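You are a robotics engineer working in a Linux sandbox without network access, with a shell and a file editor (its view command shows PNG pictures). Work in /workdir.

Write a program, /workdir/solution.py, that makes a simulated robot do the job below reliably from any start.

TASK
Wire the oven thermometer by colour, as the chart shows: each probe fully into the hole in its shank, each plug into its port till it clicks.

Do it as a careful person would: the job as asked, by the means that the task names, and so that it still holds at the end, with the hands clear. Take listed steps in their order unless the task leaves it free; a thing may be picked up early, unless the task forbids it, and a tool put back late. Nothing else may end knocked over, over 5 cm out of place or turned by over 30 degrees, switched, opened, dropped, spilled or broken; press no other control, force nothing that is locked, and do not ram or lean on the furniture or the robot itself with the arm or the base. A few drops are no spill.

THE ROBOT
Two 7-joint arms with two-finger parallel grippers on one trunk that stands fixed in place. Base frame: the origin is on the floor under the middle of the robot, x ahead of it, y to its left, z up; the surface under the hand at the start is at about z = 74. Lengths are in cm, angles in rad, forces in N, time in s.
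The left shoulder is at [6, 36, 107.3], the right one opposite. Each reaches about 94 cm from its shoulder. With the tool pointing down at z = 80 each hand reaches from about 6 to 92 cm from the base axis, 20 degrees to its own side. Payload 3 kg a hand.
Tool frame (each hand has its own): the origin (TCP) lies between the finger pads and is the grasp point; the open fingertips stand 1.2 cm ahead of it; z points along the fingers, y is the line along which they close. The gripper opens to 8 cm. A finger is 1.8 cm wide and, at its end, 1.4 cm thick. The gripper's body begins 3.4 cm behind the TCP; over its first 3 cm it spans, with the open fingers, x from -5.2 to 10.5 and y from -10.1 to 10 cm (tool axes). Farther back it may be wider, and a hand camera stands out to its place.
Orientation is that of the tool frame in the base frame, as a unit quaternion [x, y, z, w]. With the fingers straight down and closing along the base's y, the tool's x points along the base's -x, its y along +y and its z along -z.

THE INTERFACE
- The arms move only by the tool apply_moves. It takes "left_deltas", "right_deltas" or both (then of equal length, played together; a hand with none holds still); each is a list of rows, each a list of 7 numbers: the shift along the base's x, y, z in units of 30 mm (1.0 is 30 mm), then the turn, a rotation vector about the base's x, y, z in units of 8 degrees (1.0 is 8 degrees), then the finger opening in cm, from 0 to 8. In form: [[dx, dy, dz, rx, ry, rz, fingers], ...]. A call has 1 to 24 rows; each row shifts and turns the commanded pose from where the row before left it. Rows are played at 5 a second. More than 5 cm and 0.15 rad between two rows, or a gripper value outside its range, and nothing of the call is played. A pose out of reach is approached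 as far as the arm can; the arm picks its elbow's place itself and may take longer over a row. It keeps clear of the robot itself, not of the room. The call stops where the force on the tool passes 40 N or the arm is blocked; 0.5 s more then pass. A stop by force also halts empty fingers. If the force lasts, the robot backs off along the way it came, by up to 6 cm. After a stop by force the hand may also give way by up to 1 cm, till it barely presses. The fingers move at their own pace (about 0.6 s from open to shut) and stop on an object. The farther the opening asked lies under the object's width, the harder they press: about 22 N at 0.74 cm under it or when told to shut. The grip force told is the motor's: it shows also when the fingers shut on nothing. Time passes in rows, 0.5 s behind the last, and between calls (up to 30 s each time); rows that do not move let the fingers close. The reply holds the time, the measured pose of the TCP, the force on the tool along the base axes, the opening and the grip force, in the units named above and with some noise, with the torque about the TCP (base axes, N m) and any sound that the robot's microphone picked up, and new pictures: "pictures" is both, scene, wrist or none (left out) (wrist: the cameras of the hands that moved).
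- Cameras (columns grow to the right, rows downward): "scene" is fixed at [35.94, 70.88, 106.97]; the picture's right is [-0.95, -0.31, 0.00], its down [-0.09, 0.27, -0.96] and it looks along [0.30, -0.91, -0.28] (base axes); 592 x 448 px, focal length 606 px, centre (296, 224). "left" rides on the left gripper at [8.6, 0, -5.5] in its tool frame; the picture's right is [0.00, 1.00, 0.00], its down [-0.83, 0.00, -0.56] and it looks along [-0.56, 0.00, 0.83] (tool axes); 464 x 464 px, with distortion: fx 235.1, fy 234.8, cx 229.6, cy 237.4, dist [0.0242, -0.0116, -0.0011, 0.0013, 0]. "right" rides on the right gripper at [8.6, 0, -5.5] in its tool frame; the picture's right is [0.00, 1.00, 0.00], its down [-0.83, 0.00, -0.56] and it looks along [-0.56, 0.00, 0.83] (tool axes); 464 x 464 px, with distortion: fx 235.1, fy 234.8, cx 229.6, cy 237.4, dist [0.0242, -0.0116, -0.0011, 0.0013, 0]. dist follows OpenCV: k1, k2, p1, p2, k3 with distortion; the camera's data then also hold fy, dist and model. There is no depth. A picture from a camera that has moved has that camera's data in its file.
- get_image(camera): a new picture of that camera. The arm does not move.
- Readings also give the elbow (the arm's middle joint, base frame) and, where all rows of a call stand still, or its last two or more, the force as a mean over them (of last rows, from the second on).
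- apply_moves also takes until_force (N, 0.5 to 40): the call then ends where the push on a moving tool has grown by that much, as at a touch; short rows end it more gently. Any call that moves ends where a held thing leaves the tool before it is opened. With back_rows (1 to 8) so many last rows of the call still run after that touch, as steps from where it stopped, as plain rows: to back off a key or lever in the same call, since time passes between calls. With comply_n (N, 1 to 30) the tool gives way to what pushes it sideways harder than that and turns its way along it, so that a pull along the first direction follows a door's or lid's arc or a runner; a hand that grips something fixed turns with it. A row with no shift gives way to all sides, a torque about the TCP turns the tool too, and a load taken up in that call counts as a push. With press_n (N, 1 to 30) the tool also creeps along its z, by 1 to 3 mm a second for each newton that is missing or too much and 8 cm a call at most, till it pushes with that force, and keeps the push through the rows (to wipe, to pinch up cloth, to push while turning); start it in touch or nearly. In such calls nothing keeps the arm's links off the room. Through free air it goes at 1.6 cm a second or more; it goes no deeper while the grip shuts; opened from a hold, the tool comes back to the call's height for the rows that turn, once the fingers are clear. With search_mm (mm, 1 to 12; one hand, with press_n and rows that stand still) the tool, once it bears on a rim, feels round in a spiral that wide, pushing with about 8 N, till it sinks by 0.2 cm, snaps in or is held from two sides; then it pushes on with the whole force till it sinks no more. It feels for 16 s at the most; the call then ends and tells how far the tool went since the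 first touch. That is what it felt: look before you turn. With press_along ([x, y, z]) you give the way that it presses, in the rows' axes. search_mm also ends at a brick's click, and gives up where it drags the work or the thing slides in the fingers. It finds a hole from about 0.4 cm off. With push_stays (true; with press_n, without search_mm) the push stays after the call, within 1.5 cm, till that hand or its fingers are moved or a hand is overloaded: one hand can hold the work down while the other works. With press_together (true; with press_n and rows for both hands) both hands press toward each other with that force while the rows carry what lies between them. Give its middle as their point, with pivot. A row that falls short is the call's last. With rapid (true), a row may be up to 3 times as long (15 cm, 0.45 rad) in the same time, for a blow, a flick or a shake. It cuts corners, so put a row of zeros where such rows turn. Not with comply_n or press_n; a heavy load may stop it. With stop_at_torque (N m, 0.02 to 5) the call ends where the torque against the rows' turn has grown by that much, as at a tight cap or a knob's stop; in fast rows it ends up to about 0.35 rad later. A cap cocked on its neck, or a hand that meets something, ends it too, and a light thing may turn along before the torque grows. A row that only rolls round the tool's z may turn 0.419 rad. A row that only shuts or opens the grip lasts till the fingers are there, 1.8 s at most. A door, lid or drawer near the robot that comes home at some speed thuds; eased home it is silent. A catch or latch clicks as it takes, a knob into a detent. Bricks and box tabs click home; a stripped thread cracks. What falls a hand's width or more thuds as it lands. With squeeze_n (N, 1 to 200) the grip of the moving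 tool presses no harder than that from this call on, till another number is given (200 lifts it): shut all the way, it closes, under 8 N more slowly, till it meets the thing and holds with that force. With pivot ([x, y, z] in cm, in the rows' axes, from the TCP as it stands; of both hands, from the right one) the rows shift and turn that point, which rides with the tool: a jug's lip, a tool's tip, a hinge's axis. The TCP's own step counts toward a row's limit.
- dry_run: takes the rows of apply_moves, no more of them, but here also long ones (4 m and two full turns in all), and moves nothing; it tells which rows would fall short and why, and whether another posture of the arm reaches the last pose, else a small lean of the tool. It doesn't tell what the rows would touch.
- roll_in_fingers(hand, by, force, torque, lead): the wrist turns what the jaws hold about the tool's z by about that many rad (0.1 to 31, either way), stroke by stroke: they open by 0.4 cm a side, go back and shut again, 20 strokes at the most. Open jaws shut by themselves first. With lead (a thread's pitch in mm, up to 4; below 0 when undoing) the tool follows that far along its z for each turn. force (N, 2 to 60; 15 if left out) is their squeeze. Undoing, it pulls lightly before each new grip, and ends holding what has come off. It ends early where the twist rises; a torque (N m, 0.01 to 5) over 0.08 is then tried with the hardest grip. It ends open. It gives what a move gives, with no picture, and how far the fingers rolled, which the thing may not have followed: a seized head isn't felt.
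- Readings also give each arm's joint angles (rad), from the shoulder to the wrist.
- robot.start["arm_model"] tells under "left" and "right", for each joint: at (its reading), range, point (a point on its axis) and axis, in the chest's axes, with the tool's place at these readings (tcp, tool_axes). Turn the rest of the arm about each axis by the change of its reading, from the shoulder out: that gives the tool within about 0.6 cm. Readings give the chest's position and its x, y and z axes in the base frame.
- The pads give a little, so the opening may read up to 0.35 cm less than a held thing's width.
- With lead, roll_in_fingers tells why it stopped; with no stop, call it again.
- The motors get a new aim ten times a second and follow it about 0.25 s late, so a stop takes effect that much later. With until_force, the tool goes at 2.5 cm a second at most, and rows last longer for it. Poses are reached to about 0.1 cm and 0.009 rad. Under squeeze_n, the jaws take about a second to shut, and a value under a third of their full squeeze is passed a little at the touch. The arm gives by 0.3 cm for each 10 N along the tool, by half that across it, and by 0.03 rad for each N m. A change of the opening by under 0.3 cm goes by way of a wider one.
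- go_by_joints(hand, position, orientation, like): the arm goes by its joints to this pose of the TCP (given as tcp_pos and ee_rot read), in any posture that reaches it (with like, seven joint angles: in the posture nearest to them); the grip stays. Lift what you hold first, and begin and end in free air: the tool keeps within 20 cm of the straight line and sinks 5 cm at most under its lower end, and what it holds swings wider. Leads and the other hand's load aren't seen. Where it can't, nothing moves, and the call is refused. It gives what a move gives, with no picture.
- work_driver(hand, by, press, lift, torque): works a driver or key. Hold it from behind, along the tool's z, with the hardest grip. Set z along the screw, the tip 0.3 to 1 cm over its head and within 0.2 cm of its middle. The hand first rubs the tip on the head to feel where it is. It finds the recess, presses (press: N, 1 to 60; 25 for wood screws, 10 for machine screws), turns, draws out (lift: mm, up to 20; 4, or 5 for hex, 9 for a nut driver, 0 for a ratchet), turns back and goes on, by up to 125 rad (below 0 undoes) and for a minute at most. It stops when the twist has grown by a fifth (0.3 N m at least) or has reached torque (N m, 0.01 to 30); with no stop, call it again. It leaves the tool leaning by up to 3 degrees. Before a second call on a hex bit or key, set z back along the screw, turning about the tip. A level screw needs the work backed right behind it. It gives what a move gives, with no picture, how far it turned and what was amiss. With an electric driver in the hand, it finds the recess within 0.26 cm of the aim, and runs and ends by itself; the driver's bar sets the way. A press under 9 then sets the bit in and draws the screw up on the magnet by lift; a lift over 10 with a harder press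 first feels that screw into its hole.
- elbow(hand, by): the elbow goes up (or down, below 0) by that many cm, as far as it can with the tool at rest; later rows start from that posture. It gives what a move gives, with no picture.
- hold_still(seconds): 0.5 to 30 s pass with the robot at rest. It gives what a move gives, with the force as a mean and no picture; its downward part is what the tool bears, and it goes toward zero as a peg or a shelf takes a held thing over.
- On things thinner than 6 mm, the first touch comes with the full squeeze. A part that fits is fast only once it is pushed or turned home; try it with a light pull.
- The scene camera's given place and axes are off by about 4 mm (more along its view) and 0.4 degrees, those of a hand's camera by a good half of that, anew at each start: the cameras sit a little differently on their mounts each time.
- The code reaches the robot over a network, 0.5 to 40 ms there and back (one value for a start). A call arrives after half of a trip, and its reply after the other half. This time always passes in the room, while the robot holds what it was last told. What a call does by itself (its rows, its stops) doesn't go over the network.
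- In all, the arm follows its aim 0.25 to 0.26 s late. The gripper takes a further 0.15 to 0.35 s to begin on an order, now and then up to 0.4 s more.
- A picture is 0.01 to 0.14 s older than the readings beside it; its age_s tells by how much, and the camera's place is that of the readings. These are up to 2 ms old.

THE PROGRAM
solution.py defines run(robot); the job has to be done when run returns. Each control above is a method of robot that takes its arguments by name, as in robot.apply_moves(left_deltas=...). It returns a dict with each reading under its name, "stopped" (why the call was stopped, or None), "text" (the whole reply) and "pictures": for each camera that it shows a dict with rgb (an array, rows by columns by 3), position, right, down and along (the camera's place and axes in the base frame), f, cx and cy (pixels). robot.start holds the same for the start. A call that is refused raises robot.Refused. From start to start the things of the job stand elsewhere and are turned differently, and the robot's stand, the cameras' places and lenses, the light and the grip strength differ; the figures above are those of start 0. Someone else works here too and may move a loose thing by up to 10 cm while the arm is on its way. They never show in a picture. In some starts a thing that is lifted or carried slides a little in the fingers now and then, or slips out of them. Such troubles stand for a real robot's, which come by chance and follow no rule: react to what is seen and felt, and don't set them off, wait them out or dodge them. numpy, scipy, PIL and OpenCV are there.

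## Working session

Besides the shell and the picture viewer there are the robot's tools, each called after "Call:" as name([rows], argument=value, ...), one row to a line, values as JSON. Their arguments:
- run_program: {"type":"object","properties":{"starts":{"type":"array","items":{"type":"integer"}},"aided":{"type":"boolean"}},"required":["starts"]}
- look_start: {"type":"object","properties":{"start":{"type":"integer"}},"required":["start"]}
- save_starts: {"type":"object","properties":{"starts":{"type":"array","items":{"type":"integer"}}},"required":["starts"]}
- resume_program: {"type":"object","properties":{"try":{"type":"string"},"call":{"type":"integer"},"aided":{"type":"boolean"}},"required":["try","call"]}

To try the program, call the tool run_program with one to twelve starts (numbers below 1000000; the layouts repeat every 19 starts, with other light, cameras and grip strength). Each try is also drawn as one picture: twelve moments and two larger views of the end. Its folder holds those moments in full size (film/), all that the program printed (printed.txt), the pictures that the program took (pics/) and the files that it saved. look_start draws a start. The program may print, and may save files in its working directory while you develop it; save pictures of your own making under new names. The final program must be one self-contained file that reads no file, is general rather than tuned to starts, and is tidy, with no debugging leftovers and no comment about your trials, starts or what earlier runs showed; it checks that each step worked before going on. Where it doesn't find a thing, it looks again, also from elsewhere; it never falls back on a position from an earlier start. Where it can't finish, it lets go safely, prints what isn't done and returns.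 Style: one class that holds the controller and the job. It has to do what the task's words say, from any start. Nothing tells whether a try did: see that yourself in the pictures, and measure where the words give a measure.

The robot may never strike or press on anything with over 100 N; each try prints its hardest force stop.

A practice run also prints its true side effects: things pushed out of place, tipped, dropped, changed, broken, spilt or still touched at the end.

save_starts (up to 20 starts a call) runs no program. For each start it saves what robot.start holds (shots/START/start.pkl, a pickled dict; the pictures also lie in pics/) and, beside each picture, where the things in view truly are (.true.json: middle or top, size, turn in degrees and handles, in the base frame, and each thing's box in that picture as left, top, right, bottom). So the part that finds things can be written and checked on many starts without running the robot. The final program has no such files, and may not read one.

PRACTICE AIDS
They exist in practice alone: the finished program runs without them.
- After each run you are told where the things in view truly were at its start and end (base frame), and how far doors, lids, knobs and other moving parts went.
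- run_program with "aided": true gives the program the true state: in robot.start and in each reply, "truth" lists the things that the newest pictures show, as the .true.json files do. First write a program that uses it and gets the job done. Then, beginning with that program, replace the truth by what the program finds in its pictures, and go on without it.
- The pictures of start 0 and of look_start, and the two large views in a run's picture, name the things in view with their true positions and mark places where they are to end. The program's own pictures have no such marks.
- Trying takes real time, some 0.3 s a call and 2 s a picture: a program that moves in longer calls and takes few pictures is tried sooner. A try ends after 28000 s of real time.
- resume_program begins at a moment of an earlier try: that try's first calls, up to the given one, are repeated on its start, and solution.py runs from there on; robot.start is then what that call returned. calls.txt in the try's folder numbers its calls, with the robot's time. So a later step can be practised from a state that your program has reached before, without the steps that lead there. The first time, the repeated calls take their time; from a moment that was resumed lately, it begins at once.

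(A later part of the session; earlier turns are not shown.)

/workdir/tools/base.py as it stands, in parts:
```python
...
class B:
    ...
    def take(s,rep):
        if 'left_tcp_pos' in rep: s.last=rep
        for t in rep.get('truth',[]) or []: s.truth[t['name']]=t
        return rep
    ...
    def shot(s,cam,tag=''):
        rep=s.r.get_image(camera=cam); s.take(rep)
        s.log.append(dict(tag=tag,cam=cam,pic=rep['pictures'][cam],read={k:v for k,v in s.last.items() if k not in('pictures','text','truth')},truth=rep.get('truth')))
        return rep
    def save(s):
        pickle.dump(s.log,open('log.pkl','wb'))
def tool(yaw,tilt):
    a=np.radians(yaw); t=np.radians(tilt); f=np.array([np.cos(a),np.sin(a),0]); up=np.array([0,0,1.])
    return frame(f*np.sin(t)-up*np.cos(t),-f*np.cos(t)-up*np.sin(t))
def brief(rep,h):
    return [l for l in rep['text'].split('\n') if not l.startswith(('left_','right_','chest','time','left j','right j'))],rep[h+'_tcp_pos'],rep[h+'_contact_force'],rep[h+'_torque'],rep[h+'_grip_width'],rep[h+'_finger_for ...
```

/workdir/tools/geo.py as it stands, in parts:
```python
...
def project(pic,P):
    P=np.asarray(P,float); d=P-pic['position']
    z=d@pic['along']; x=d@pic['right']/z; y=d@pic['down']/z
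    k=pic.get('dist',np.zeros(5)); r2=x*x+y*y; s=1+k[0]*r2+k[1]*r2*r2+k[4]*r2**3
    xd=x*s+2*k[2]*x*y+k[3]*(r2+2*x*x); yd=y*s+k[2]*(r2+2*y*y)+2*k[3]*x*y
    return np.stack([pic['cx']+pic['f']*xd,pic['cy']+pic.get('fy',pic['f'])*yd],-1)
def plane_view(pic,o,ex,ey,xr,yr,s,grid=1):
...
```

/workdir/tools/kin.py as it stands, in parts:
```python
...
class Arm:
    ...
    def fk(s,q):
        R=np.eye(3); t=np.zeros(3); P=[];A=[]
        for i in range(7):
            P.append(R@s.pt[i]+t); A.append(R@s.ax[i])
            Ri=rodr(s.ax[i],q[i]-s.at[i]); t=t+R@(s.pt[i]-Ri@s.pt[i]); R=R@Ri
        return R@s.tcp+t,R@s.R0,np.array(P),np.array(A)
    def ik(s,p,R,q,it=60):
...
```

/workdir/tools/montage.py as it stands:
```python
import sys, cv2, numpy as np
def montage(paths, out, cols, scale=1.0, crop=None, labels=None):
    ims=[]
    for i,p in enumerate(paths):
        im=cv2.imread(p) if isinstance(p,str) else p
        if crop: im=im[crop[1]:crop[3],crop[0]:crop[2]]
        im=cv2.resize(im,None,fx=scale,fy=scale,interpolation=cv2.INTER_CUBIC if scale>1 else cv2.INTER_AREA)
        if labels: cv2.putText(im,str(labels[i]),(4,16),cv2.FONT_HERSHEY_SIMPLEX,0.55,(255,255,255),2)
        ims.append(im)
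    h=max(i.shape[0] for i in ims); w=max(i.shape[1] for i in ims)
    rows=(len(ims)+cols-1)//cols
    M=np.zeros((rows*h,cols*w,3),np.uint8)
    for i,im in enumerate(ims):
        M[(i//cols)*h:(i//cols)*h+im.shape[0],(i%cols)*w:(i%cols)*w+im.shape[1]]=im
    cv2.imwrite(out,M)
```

```bash
cd /workdir; cat > /tmp/ik1.py <<'EOF'
import sys,pickle; sys.path.insert(0,'tools')
from kin import *; from base import *
st=pickle.load(open('shots/0/start.pkl','rb')); A=Arm(st,'left'); rng=np.random.default_rng(0)
def best(p,R,n=14):
    out=[]
    for i in range(n):
        q0=A.at+rng.normal(0,1,7)*[.6,.4,.6,.3,1.2,.4,1.0]*(i>0); q0=np.clip(q0,A.rng[:,0]+.1,A.rng[:,1]-.1)
        q,ok=A.ik(p,R,q0,40)
        if ok:
            P=A.fk(q)[2]; m=np.minimum(q-A.rng[:,0],A.rng[:,1]-q).min()
            if P[3,2]>95: out.append((m,q,P[3],P[4]))
    return max(out,key=lambda o:o[0]) if out else None
for tgt in ([53,8,79.1],[60,-4,79.1],[66,5,79.1],[55,18,79.1],[65,5,83],[76,-2,83]):
    print(tgt)
    for yaw in (15,0,-15,-30,-45,-60,-90):
        b=best(np.array(tgt,float),tool(yaw,45))
        print('  ',yaw,'-' if b is None else f'{b[0]:.2f} q {b[1]} elbow {b[2].round()} wrist {b[3].round()}')
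EOF
time python3 /tmp/ik1.py
```

```text
[53, 8, 79.1]
   15 0.40 q [-1.45 -1.    2.33  2.36  0.76 -0.18  0.72] elbow [  8.   6. 120.] wrist [33.  9. 89.]
   0 0.11 q [-1.57 -0.95  2.28  2.46  0.05 -0.47  1.07] elbow [ 12.   7. 121.] wrist [35. 16. 91.]
   -15 0.22 q [ 0.62  0.5  -0.08  2.21 -2.64  0.37 -3.38] elbow [ 25.  24. 131.] wrist [ 45.  12. 100.]
   -30 0.26 q [ 1.94  1.29 -1.13  2.33  2.61  0.74 -1.5 ] elbow [  2.   4. 113.] wrist [36.  8. 93.]
   -45 0.36 q [-1.52 -0.87  2.16  2.33  2.5   0.76 -2.09] elbow [ 11.   9. 124.] wrist [39. 11. 97.]
   -60 0.63 q [ 0.62  0.49 -0.11  2.25  2.23  0.51 -2.64] elbow [ 24.  24. 131.] wrist [45. 14. 99.]
   -90 0.83 q [ 0.72  0.54 -0.32  2.21  1.62  0.84 -2.53] elbow [ 25.  23. 130.] wrist [48. 18. 99.]
[60, -4, 79.1]
   15 0.57 q [-1.52 -1.16  2.22  1.94  0.27  0.14  1.18] elbow [ 11.   5. 115.] wrist [41. -1. 91.]
   0 0.48 q [ 1.54  1.12 -0.75  1.92  0.98 -0.09  0.26] elbow [ 13.   5. 116.] wrist [39. -2. 88.]
   -15 0.18 q [-1.75 -1.04  2.29  2.03 -0.4  -0.39  1.27] elbow [ 17.   7. 118.] wrist [46.  8. 92.]
   -30 0.40 q [ 1.46  1.02 -0.76  1.79  2.46  0.26 -1.73] elbow [ 15.   7. 119.] wrist [44. -5. 95.]
   -45 0.49 q [-0.37  1.21  0.96  1.83 -2.37  0.38  1.38] elbow [ 38.  41. 114.] wrist [55. 13. 93.]
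   -60 0.78 q [ 0.54  0.74  0.14  1.8   2.08  0.24 -2.45] elbow [ 29.  21. 125.] wrist [50.  2. 99.]
   -90 0.98 q [ 0.69  0.75 -0.16  1.81  1.52  0.73 -2.26] elbow [ 28.  19. 125.] wrist [53.  7. 98.]
[66, 5, 79.1]
   15 0.56 q [ 1.42  1.13 -0.85  1.96  0.49 -0.02  0.84] elbow [ 17.   6. 116.] wrist [46.  6. 90.]
   0 0.28 q [ 1.19  0.99 -0.65  2.03  0.27 -0.29  0.66] elbow [ 22.  10. 119.] wrist [46. 10. 89.]
   -15 0.39 q [-0.6   1.34  1.13  1.94 -2.43  0.85  1.57] elbow [ 36.  48. 111.] wrist [54. 17. 94.]
   -30 0.35 q [-0.36  1.03  0.8   1.81 -2.42  0.34  1.73] elbow [ 36.  41. 119.] wrist [59. 19. 95.]
   -45 0.63 q [ 0.58  0.74 -0.06  1.79  2.23  0.27 -2.4 ] elbow [ 29.  21. 125.] wrist [55.  8. 98.]
   -60 0.89 q [ 0.3   0.74  0.2   1.82  1.79  0.31 -2.34] elbow [ 32.  26. 125.] wrist [55. 11. 98.]
   -90 0.95 q [ 0.51  0.78 -0.17  1.75  1.38  0.85 -2.27] elbow [ 31.  24. 124.] wrist [59. 16. 98.]
[55, 18, 79.1]
   15 0.45 q [ 1.19  0.65 -0.77  2.23 -2.21  0.2  -3.19] elbow [ 20.  16. 129.] wrist [ 47.  16. 100.]
   0 0.03 q [-0.87  0.98  1.1   2.44 -2.48  0.97  2.05] elbow [ 30.  53. 122.] wrist [43. 26. 97.]
   -15 0.03 q [-0.82  0.86  0.99  2.38 -2.65  0.65  2.05] elbow [ 29.  51. 125.] wrist [46. 29. 97.]
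   -30 0.16 q [ 0.88  0.5  -0.47  2.33  2.7   0.49 -2.63] elbow [ 23.  22. 131.] wrist [45. 19. 99.]
   -45 0.47 q [ 0.3   0.45  0.03  2.31  2.39  0.46 -2.79] elbow [ 26.  29. 132.] wrist [ 47.  22. 100.]
   -60 0.74 q [-0.18  0.51  0.47  2.29  1.98  0.38 -2.78] elbow [ 28.  36. 131.] wrist [ 48.  24. 100.]
   -90 0.81 q [ 0.74  0.59 -0.57  2.23  1.55  1.05 -2.6 ] elbow [ 26.  24. 130.] wrist [50. 27. 99.]
[65, 5, 83]
   15 0.57 q [-1.74 -0.95  2.22  2.05 -0.28 -0.    1.43] elbow [ 17.   9. 122.] wrist [48.  9. 97.]
   0 0.32 q [-1.86 -0.9   2.37  2.12  0.04 -0.26  0.86] elbow [ 20.  10. 122.] wrist [46. 12. 94.]
   -15 0.45 q [-1.85 -0.92  2.41  1.79  2.41  0.1  -1.67] elbow [ 19.  10. 122.] wrist [49.  0. 98.]
   -30 0.50 q [ 1.17  0.8  -0.65  1.87  2.36  0.29 -1.95] elbow [ 21.  13. 125.] wrist [ 50.   4. 100.]
   -45 0.70 q [ 0.64  0.64 -0.11  1.87  2.16  0.26 -2.3 ] elbow [ 27.  22. 128.] wrist [ 53.   8. 102.]
   -60 1.00 q [ 0.72  0.64 -0.26  1.92  1.86  0.51 -2.19] elbow [ 26.  21. 128.] wrist [ 53.  11. 101.]
   -90 1.06 q [ 0.36  0.67  0.01  1.83  1.24  0.76 -2.2 ] elbow [ 30.  27. 127.] wrist [ 58.  16. 101.]
[76, -2, 83]
   15 0.62 q [ 0.99  1.05 -0.6   1.45 -0.47  0.31  1.46] elbow [ 27.  13. 117.] wrist [59.  2. 97.]
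   0 0.65 q [ 0.89  1.01 -0.53  1.51 -0.64  0.08  1.35] elbow [ 28.  15. 118.] wrist [60.  7. 96.]
   -15 0.54 q [ 0.04  1.04  0.55  1.41 -1.82  0.39  1.54] elbow [ 37.  31. 117.] wrist [64. 10. 97.]
   -30 0.68 q [ 0.92  1.05 -0.43  1.37  1.7   0.15 -1.32] elbow [ 28.  13. 117.] wrist [58. -1. 96.]
   -45 0.76 q [ 0.61  0.95 -0.06  1.4   1.5   0.18 -1.62] elbow [ 31.  19. 119.] wrist [60.  2. 98.]
   -60 0.79 q [ 0.6   0.94 -0.14  1.41  1.45  0.45 -1.75] elbow [ 32.  20. 119.] wrist [62.  5. 99.]
   -90 0.69 q [ 0.22  1.04  0.26  1.23  0.78  0.77 -1.79] elbow [ 36.  27. 116.] wrist [67. 11. 99.]
real	0m3.702s
user	0m3.656s
sys	0m0.087s
```

```bash
cd /workdir; tail -3 runs/004_start0/calls.txt; cat > /tmp/e4.py <<'EOF'
class B2(B):
    def __init__(s,robot):
        s.r=robot; s.log=[]; s.truth={}; s.take(robot.hold_still(seconds=.5)); s.grip=dict(left=8,right=8); s.cmd={h:B.pose(s,h) for h in('left','right')}
    def pose(s,h): return s.cmd[h]
    def go(s,h,p,R=None,g=None,step=3.0,astep=0.12,quiet=True,**kw):
        rep=B.go(s,h,p,R,g,step,astep,True,**kw); m=B.pose(s,h)
        s.cmd[h]=m if rep['stopped'] else (np.array(p,float),R)
        if not quiet or rep['stopped']: print(h,'err',m[0]-p,np.degrees(Rot.from_matrix(m[1]@R.T).as_rotvec()),'F',rep[h+'_contact_force'],'w',rep[h+'_grip_width'],'q',np.array(rep[h+'_joint angles']),(rep['stopped'] or '')[:70])
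        return rep
def run(robot):
    b=B2(robot); D=tool(0,0)
    try:
        ports=dict(blue=(59.63,-10.31),green=(59.82,-7.21),yellow=(60.0,-4.12),red=(60.19,-1.03))
        for col,h,sg,off in(('yellow','left',1,0),('red','left',1,.1),('green','right',-1,.15),('blue','right',-1,.2)):
            b.shot(h); t=b.truth[col+' plug']; yaw=(t['yaw']-90+90)%180-90; a=np.radians(yaw); cd=np.array([np.cos(a),np.sin(a),0]); print(col,t['centre'],t['yaw'])
            p=np.array(t['centre'])+.8*cd; p[2]=75.52; R=tool(yaw,-45)
            b.go(h,p+[0,0,6],R,g=3); b.go(h,p+[0,0,1],R,step=1.5); b.go(h,p,R,step=.3,quiet=False)
            rep=b.go(h,p,R,g=0,quiet=False); b.shot(h,'grasp')
            b.go(h,p+[0,0,5],R,step=1)
            tip=3.3*np.array([.7071,0,.7071])-.88*np.array([.7071,0,-.7071])
            R2=tool(-sg*68,45); H=np.array([*ports[col],77.2])+[off,0,0]; q=H-R2@tip
            mid=np.array([54,H[1]+sg*12,86]); b.go(h,mid,tool(-sg*60,0),step=2); b.go(h,mid,R2,step=2)
            b.go(h,q+[0,0,3],R2,step=2,quiet=False); b.go(h,q+[0,0,.4],R2,step=1,quiet=False); b.shot(h,'hover')
            rep=b.go(h,q+[0,0,-1.5],R2,step=.1,until_force=3); print(q,brief(rep,h)[1:],[l for l in rep['text'].split('\n') if 'heard' in l])
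            rep=b.take(robot.apply_moves(**{h+'_deltas':[[0,0,0,0,0,0,0]]*5},press_n=14,search_mm=4,press_along=[0,0,-1])); print(brief(rep,h))
            b.cmd[h]=B.pose(b,h); b.shot(h,'in')
            p1,R1=b.pose(h); b.go(h,p1,R1,g=2.2); b.go(h,p1-6*R1[:,2],R1,step=1.5); b.shot(h,'after')
            b.go(h,[52,H[1]+sg*8,94],D,g=8); b.shot(h,'top'); b.shot('scene','scene')
            b.go(h,[48,sg*22,98],D)
        for i in range(8):
            rep=b.take(robot.hold_still(seconds=.5)); m=B.pose(b,'left'); print(m[0]-b.cmd['left'][0],np.degrees(Rot.from_matrix(m[1]@D.T).as_rotvec()))
    finally:
        b.save()
EOF
cat tools/base.py /tmp/e4.py > solution.py
```

```text
128 156.8 s apply_moves
129 156.8 s get_image
130 156.8 s get_image
```

Call:
resume_program(try="004_start0", call=130, aided=true)

```text
start 0: the program ran to its end; ended at 290 s after 97 calls; force stops 0; side effects: blue probe lead is still touched; picture: runs/005_start0/film.png
truly, at the start (base frame, cm): red probe lead middle [61.5, 17.1, 74.2]; red plug middle [48.8, 21.0, 74.6], turned 59.0 degrees; red probe middle [48.1, 16.7, 74.6], turned 59.0 degrees; yellow probe lead middle [62.1, 10.3, 74.2]; yellow plug middle [48.6, 10.1, 74.6], turned 79.0 degrees; yellow probe middle [49.4, 5.9, 74.6], turned 79.0 degrees; green probe lead middle [68.5, -29.6, 74.2]; green plug middle [56.8, -20.8, 74.6], turned 60.0 degrees; green probe middle [56.2, -25.0, 74.6], turned 60.0 degrees; blue probe lead middle [59.6, -25.8, 74.5]; blue plug middle [45.6, -29.5, 74.6], turned 111.0 degrees; blue probe middle [48.5, -32.7, 74.6], turned 110.0 degrees; red-tied lamb shank middle [75.0, 5.1, 77.2], turned -4.0 degrees; blue-tied lamb shank middle [73.5, -15.2, 77.2],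 turned -4.0 degrees; oven thermometer middle [58.2, -5.6, 75.6], turned -94.0 degrees; red tomato half middle [58.5, 40.3, 75.7], turned 90.0 degrees
truly, at the end (base frame, cm): red probe lead middle [67.9, 6.9, 80.2]; red plug middle [60.1, -1.8, 78.3], turned 14.0 degrees; red probe middle [71.9, 5.3, 80.6], turned 76.0 degrees; yellow probe lead middle [68.7, 2.1, 80.6]; yellow plug middle [59.7, -4.9, 78.3], turned -11.0 degrees; yellow probe middle [71.4, -1.5, 80.6], turned 74.0 degrees; green probe lead middle [69.5, -13.8, 81.7]; green plug middle [59.4, -8.0, 78.3], turned 133.0 degrees; green probe middle [70.8, -8.2, 80.6], turned 105.0 degrees; blue probe lead middle [60.4, -15.7, 87.9]; blue plug middle [47.3, -18.6, 94.8], turned 76.0 degrees; blue probe middle [70.3, -14.8, 80.6], turned 105.0 degrees; oven thermometer middle [57.8, -6.3, 75.6], turned -97.0 degrees; blue-tied lamb shank middle [73.4, -15.3, 77.2], turned -11.0 degrees; yellow tomato half middle [65.1, 40.3, 75.7], turned 90.0 degrees; green-tied lamb shank middle [73.9, -8.5, 77.2], turned -6.0 degrees
se is now the measured one'], [59.93, -0.26, 79.3], [-0.7, -0.4, 0.8], [-0.02, 0.01, -0.04], 1.17, 22.4, 205.1)
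green [57.0, -20.3, 74.7] 78.0
right err [-0.08  0.04 -0.03] [0.07 0.39 0.07] F [0.1, -0.9, 0.4] w 2.94 q [ 2.63 -1.22 -2.24  1.52 -0.48  1.51  0.73] 
right err [-0.08  0.04 -0.03] [0.06 0.29 0.06] F [-0.3, 0.3, 0.1] w 1.2 q [ 2.63 -1.22 -2.24  1.53 -0.48  1.51  0.73] 
right err [-0.09  0.05 -0.03] [-0.54 -0.09 -0.33] F [0.0, 0.1, 0.5] w 1.25 q [ 2.28 -1.32 -2.04  2.11 -1.63  0.27  0.05] 
right err [-0.07  0.14 -0.02] [-0.45 -0.04 -0.29] F [0.0, 0.2, 0.1] w 1.25 q [ 2.31 -1.36 -2.09  2.07 -1.69  0.24  0.07] 
right err [-0.03  0.1   0.95] [-0.6  -0.01 -0.3 ] F [-0.1, 0.2, -0.5] w 1.25 q [ 2.32 -1.38 -2.1   2.05 -1.71  0.24  0.07] stopped in row 12 (right hand): the force on the tool changed by as mu
[59.64 -8.03 80.5 ] ([59.61, -7.93, 79.95], [-0.1, 0.2, -0.5], [0.01, -0.04, -0.01], 1.25, 21.7, 231.8) []
(['the right tool went since the first touch: [-0.05, -0.03, -0.61]', 'heard: snap', 'stopped in row 5 (right hand): it sank and bears again, or is held from two sides; the commanded pose is now the measured one'], [59.57, -7.95, 78.99], [0.1, -0.1, 0.0], [0.04, 0.01, -0.01], 1.25, 21.9, 235.3)
blue [54.1, -16.4, 75.1] 105.0
right err [ 0.04 -0.02  0.97] [ 2.08 -0.5   0.35] F [-9.7, -7.8, 29.8] w 2.93 q [ 2.73 -1.28 -2.12  1.51 -0.74  1.7   0.55] 
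right err [0.27 0.06 0.55] [ 1.79 -1.42  0.27] F [-0.5, -0.6, 15.3] w 1.27 q [ 2.73 -1.28 -2.13  1.51 -0.75  1.68  0.55] 
right err [-0.    0.04 -0.01] [-0.21 -0.1  -0.04] F [0.5, -0.2, -0.2] w 1.27 q [ 2.14 -1.45 -1.98  2.16 -1.64  0.38 -0.08] 
right err [-0.04  0.01  0.  ] [-0.03  0.02  0.04] F [-1.1, -0.3, 0.7] w 1.27 q [ 2.16 -1.48 -2.02  2.13 -1.68  0.35 -0.07] 
right err [-0.04  0.01  1.79] [-0.02 -0.11 -0.11] F [0.1, -0.1, 0.7] w 1.27 q [ 2.19 -1.42 -2.05  2.12 -1.65  0.3  -0.07] stopped in row 4 (right hand): the force on the tool changed by as muc
[ 59.5  -11.13  80.5 ] ([59.46, -11.12, 80.79], [0.1, -0.1, 0.7], [-0.01, 0.0, 0.02], 1.27, 21.6, 257.9) []
(['the right tool went since the first touch: [-0.31, -0.14, -1.07]'], [59.15, -11.29, 79.68], [0.2, -3.5, 5.7], [0.09, -0.06, -0.03], 1.15, 22.2, 275.1)
[0.08 0.04 0.12] [-0.11  0.    0.11]
[0.08 0.04 0.12] [-0.11  0.    0.11]
[0.08 0.04 0.12] [-0.11  0.    0.11]
[0.08 0.04 0.12] [-0.11  0.    0.11]
[0.08 0.04 0.12] [-0.11  0.    0.11]
[0.08 0.04 0.12] [-0.11  0.    0.11]
[0.08 0.04 0.12] [-0.11  0.    0.11]
[0.08 0.04 0.12] [-0.11  0.    0.11]
```

```bash
cd /workdir; head -16 runs/005_start0/printed.txt | cut -c1-260 | sed 's/stopped in row.*measured one//'; python3 -c "
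import sys; sys.path.insert(0,'tools')
from geo import *; from montage import *
L=pickle.load(open('runs/005_start0/log.pkl','rb'))
sel=[e for e in L if e['tag'] in('grasp','hover','after','top')]
montage([e['pic']['rgb'][...,::-1].copy() for e in sel],'view/a.png',4,scale=0.85,labels=[e['tag'] for e in sel])
"
```

```text
yellow [48.7, 10.5, 74.7] 78.0
left err [ 0.1  -0.02 -0.01] [ 0.14 -0.09 -0.24] F [-0.2, 1.7, 1.3] w 2.94 q [ 0.82  0.9  -0.41  1.65  0.46  1.49 -0.04] 
left err [ 0.13 -0.06  0.  ] [ 0.1  -0.08 -0.34] F [0.2, 0.5, 3.9] w 1.26 q [ 0.82  0.9  -0.41  1.65  0.46  1.49 -0.04] 
left err [-0.04 -0.04 -0.07] [-0.07 -0.05  0.08] F [-0.2, 0.3, 0.3] w 1.26 q [ 0.45  0.62  0.21  1.91  1.76  0.3  -2.27] 
left err [-0.   -0.12 -0.03] [-0.08  0.01  0.22] F [-0.4, 0.4, 0.1] w 1.26 q [ 0.45  0.68  0.21  1.87  1.82  0.3  -2.34] 
left err [ 0.04 -0.11  1.17] [-0.1  -0.02  0.16] F [0.5, 0.2, -0.2] w 1.26 q [ 0.46  0.7   0.2   1.86  1.84  0.3  -2.36] stopped in row 10 (left hand): the force on the tool changed by as muc
[59.67 -3.3  80.5 ] ([59.71, -3.41, 80.17], [0.5, 0.2, -0.2], [-0.06, 0.0, 0.0], 1.26, 22.1, 175.1) []
(['the left tool went since the first touch: [-0.02, 0.03, -0.6]', 'heard: snap', ''], [59.68, -3.37, 79.21], [0.0, -1.1, 1.2], [-0.02, 
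red [48.9, 21.1, 74.6] 59.0
left err [ 0.04 -0.15 -0.03] [ 0.21  0.25 -0.2 ] F [-1.6, 0.6, 3.2] w 3.01 q [ 0.93  0.87 -0.58  1.84  0.29  1.36 -0.39] 
left err [ 0.14 -0.1  -0.03] [-0.03 -0.06 -0.26] F [1.2, -1.2, 2.8] w 1.17 q [ 0.93  0.87 -0.58  1.84  0.29  1.36 -0.39] 
left err [ 0.08 -0.1  -0.15] [ 0.21  0.02 -0.11] F [-0.3, 0.4, 1.0] w 1.17 q [ 0.58  0.58  0.01  1.97  1.78  0.42 -2.26] 
left err [ 0.06 -0.02 -0.1 ] [ 0.18  0.05 -0.02] F [-0.5, 0.2, -0.2] w 1.17 q [ 0.57  0.64  0.01  1.94  1.84  0.43 -2.33] 
left err [-0.   -0.06  1.57] [ 0.21  0.02 -0.11] F [0.0, -0.4, 1.0] w 1.17 q [ 0.57  0.64  0.01  1.94  1.84  0.43 -2.33] stopped in row 6 (left hand): the force on the tool changed by as much
[59.96 -0.21 80.5 ] ([59.96, -0.27, 80.57], [0.0, -0.4, 1.0], [-0.05, 0.01, 0.04], 1.17, 22.2, 202.1) []
(['the left tool went since the first touch: [-0.02, 0.0, -1.24]', 'heard: snap', ''], [59.93, -0.26, 79.3], [-0.7, -0.4, 0.8], [-0.02, 
```

View /workdir/view/a.png

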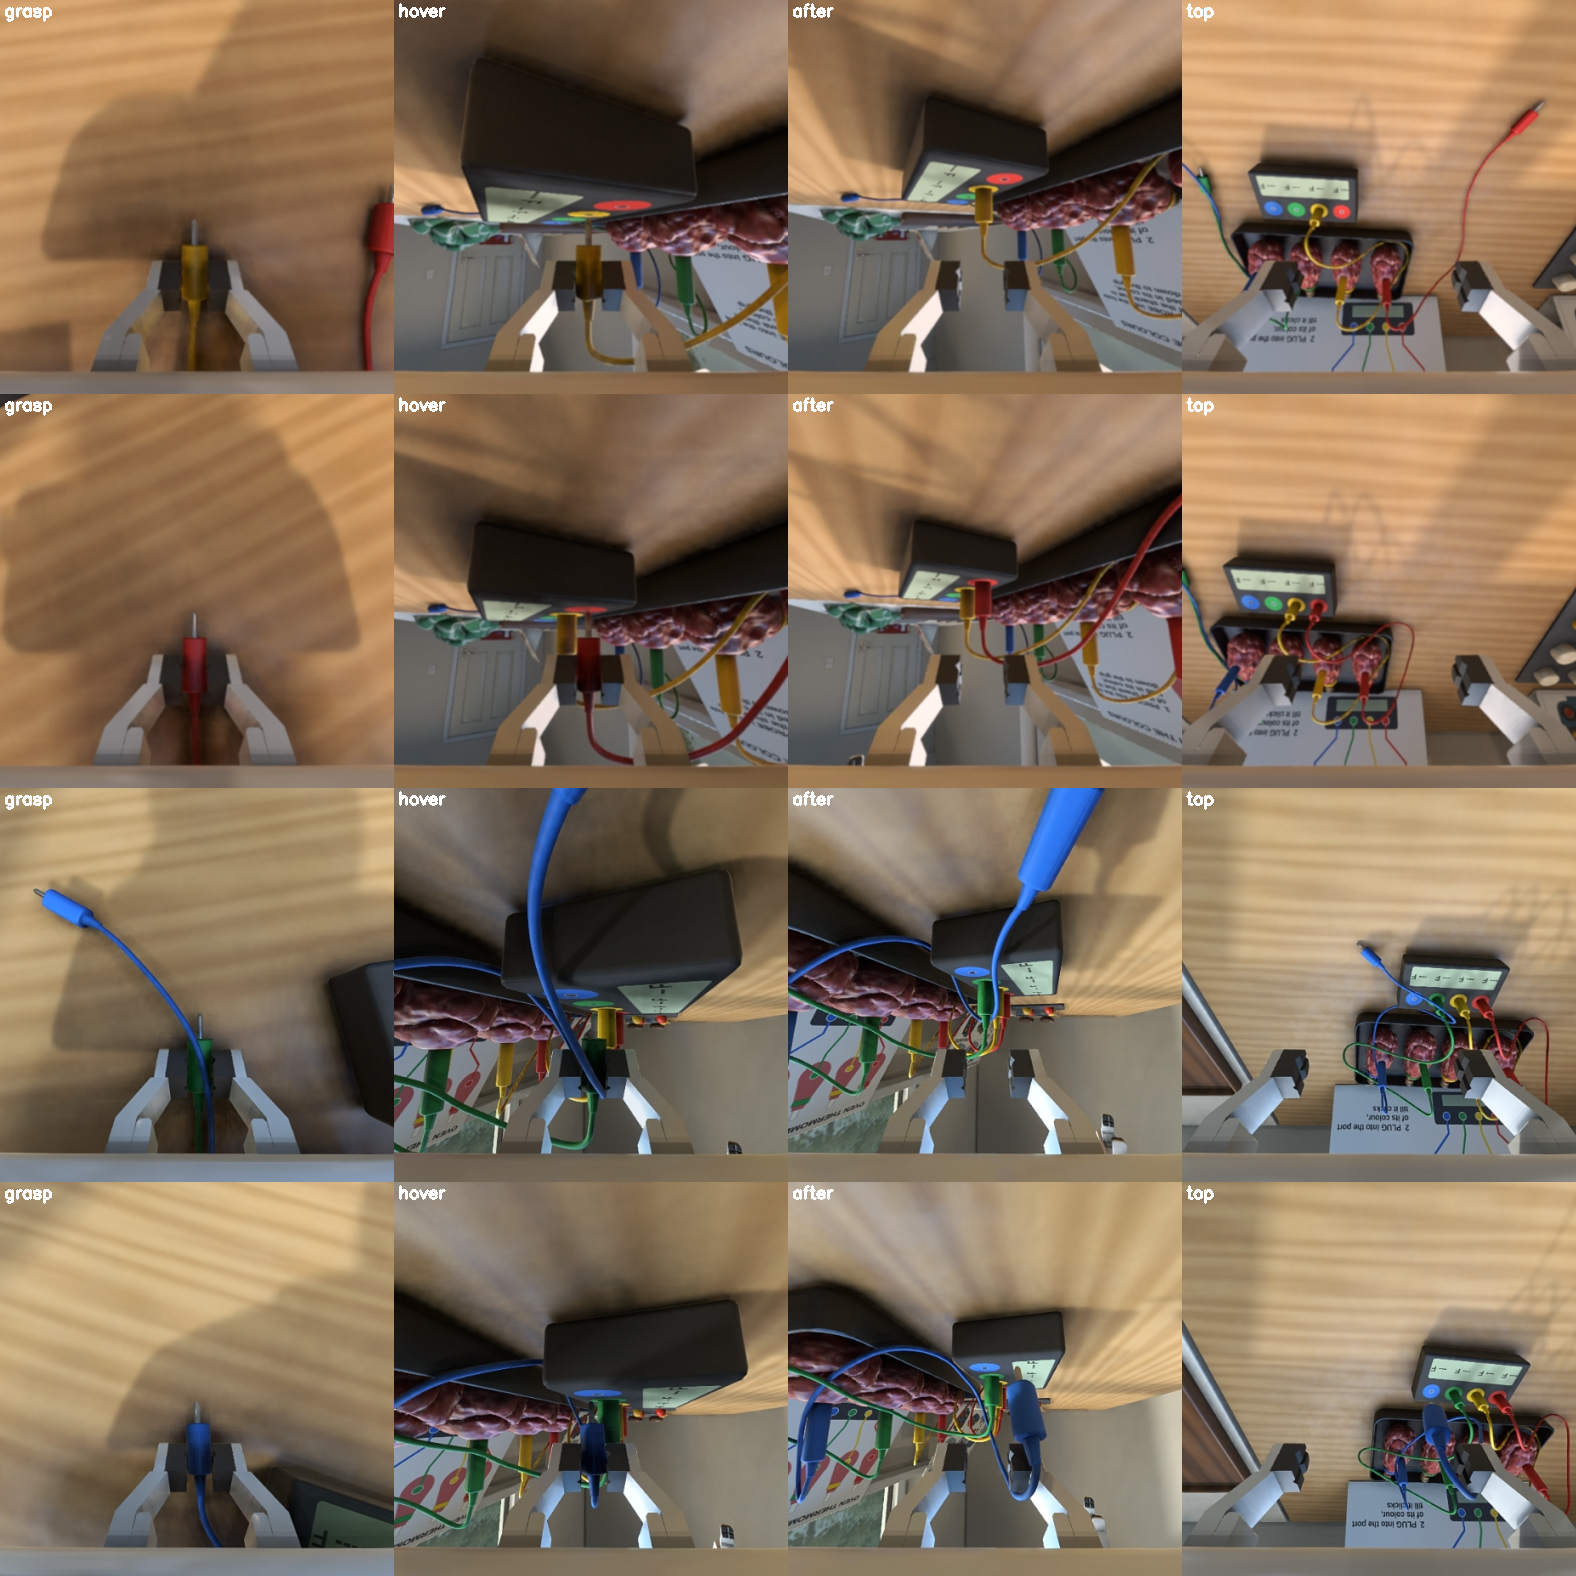

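```bash
cd /workdir; df -h . | tail -1
python3 - <<'EOF'
import sys,json,pickle; sys.path.insert(0,'tools')
from geo import *; from montage import *
L=pickle.load(open('runs/004_start0/log.pkl','rb'))
seen={}
for e in L:
    for t in e['truth'] or []: seen.setdefault(t['name'],t)
for n,t in seen.items():
    if not any(k in n for k in('probe','plug','shank')): print(n,t['centre'],t.get('size'),t.get('yaw'))
for s in range(19):
    d=pickle.load(open(f'shots/{s}/start.pkl','rb')); o=[]
    for c in('left','right'):
        p=d['pictures'][c]; R=Rot.from_quat(d[c+'_ee_rot']).as_matrix(); o+= [R.T@(p['position']-d[c+'_tcp_pos']),(R.T@p['along'])[0].round(3),p['f']]
    if s%3==0: print(s,*o)
e=L[0]; ims=[plane_view(e['pic'],[74,-5,z],[0,-1,0],[-1,0,0],(-24,24),(-14,24),18,grid=0) for z in (74,76.8)]
for im in ims:
    for x in range(-24,25,2): cv2.line(im,((x+24)*18,0),((x+24)*18,8),(0,255,0)); cv2.putText(im,str(x),((x+24)*18-6,20),0,.35,(0,255,0))
    for y in range(-14,25,2): cv2.line(im,(0,(y+14)*18),(8,(y+14)*18),(0,255,0)); cv2.putText(im,str(y),(10,(y+14)*18+4),0,.35,(0,255,0))
montage(ims,'view/a.png',2)
EOF
```

```text
/dev/vda        252G  1.6G   80G   2% /
oven thermometer [58.2, -5.6, 75.6] [13.5, 7.5, 3.2] -94.0
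roasting tin [73.9, -5.1, 75.4] [29.0, 17.5, 2.8] -94.0
red tomato half [58.5, 40.3, 75.7] [2.7, 2.6, 2.1] 90.0
yellow tomato half [58.5, 47.1, 75.7] [2.7, 2.6, 2.1] 90.0
green tea towel [43.8, -59.1, 76.0] None None
0 [ 8.59 -0.1  -5.3 ] -0.561 235.1 [ 8.5   0.02 -5.34] -0.561 235.1
3 [ 8.51  0.03 -5.27] -0.563 235.1 [ 8.62  0.   -5.34] -0.563 235.1
6 [ 8.54 -0.1  -5.29] -0.562 235.1 [ 8.54  0.08 -5.34] -0.562 235.1
9 [ 8.62 -0.02 -5.3 ] -0.562 235.1 [ 8.52 -0.03 -5.37] -0.562 235.1
12 [ 8.62  0.07 -5.31] -0.563 235.1 [ 8.57 -0.1  -5.33] -0.562 235.1
15 [ 8.64 -0.04 -5.32] -0.563 235.1 [ 8.53 -0.04 -5.38] -0.563 235.1
18 [ 8.64  0.   -5.33] -0.563 235.1 [ 8.53  0.   -5.38] -0.564 235.1
```

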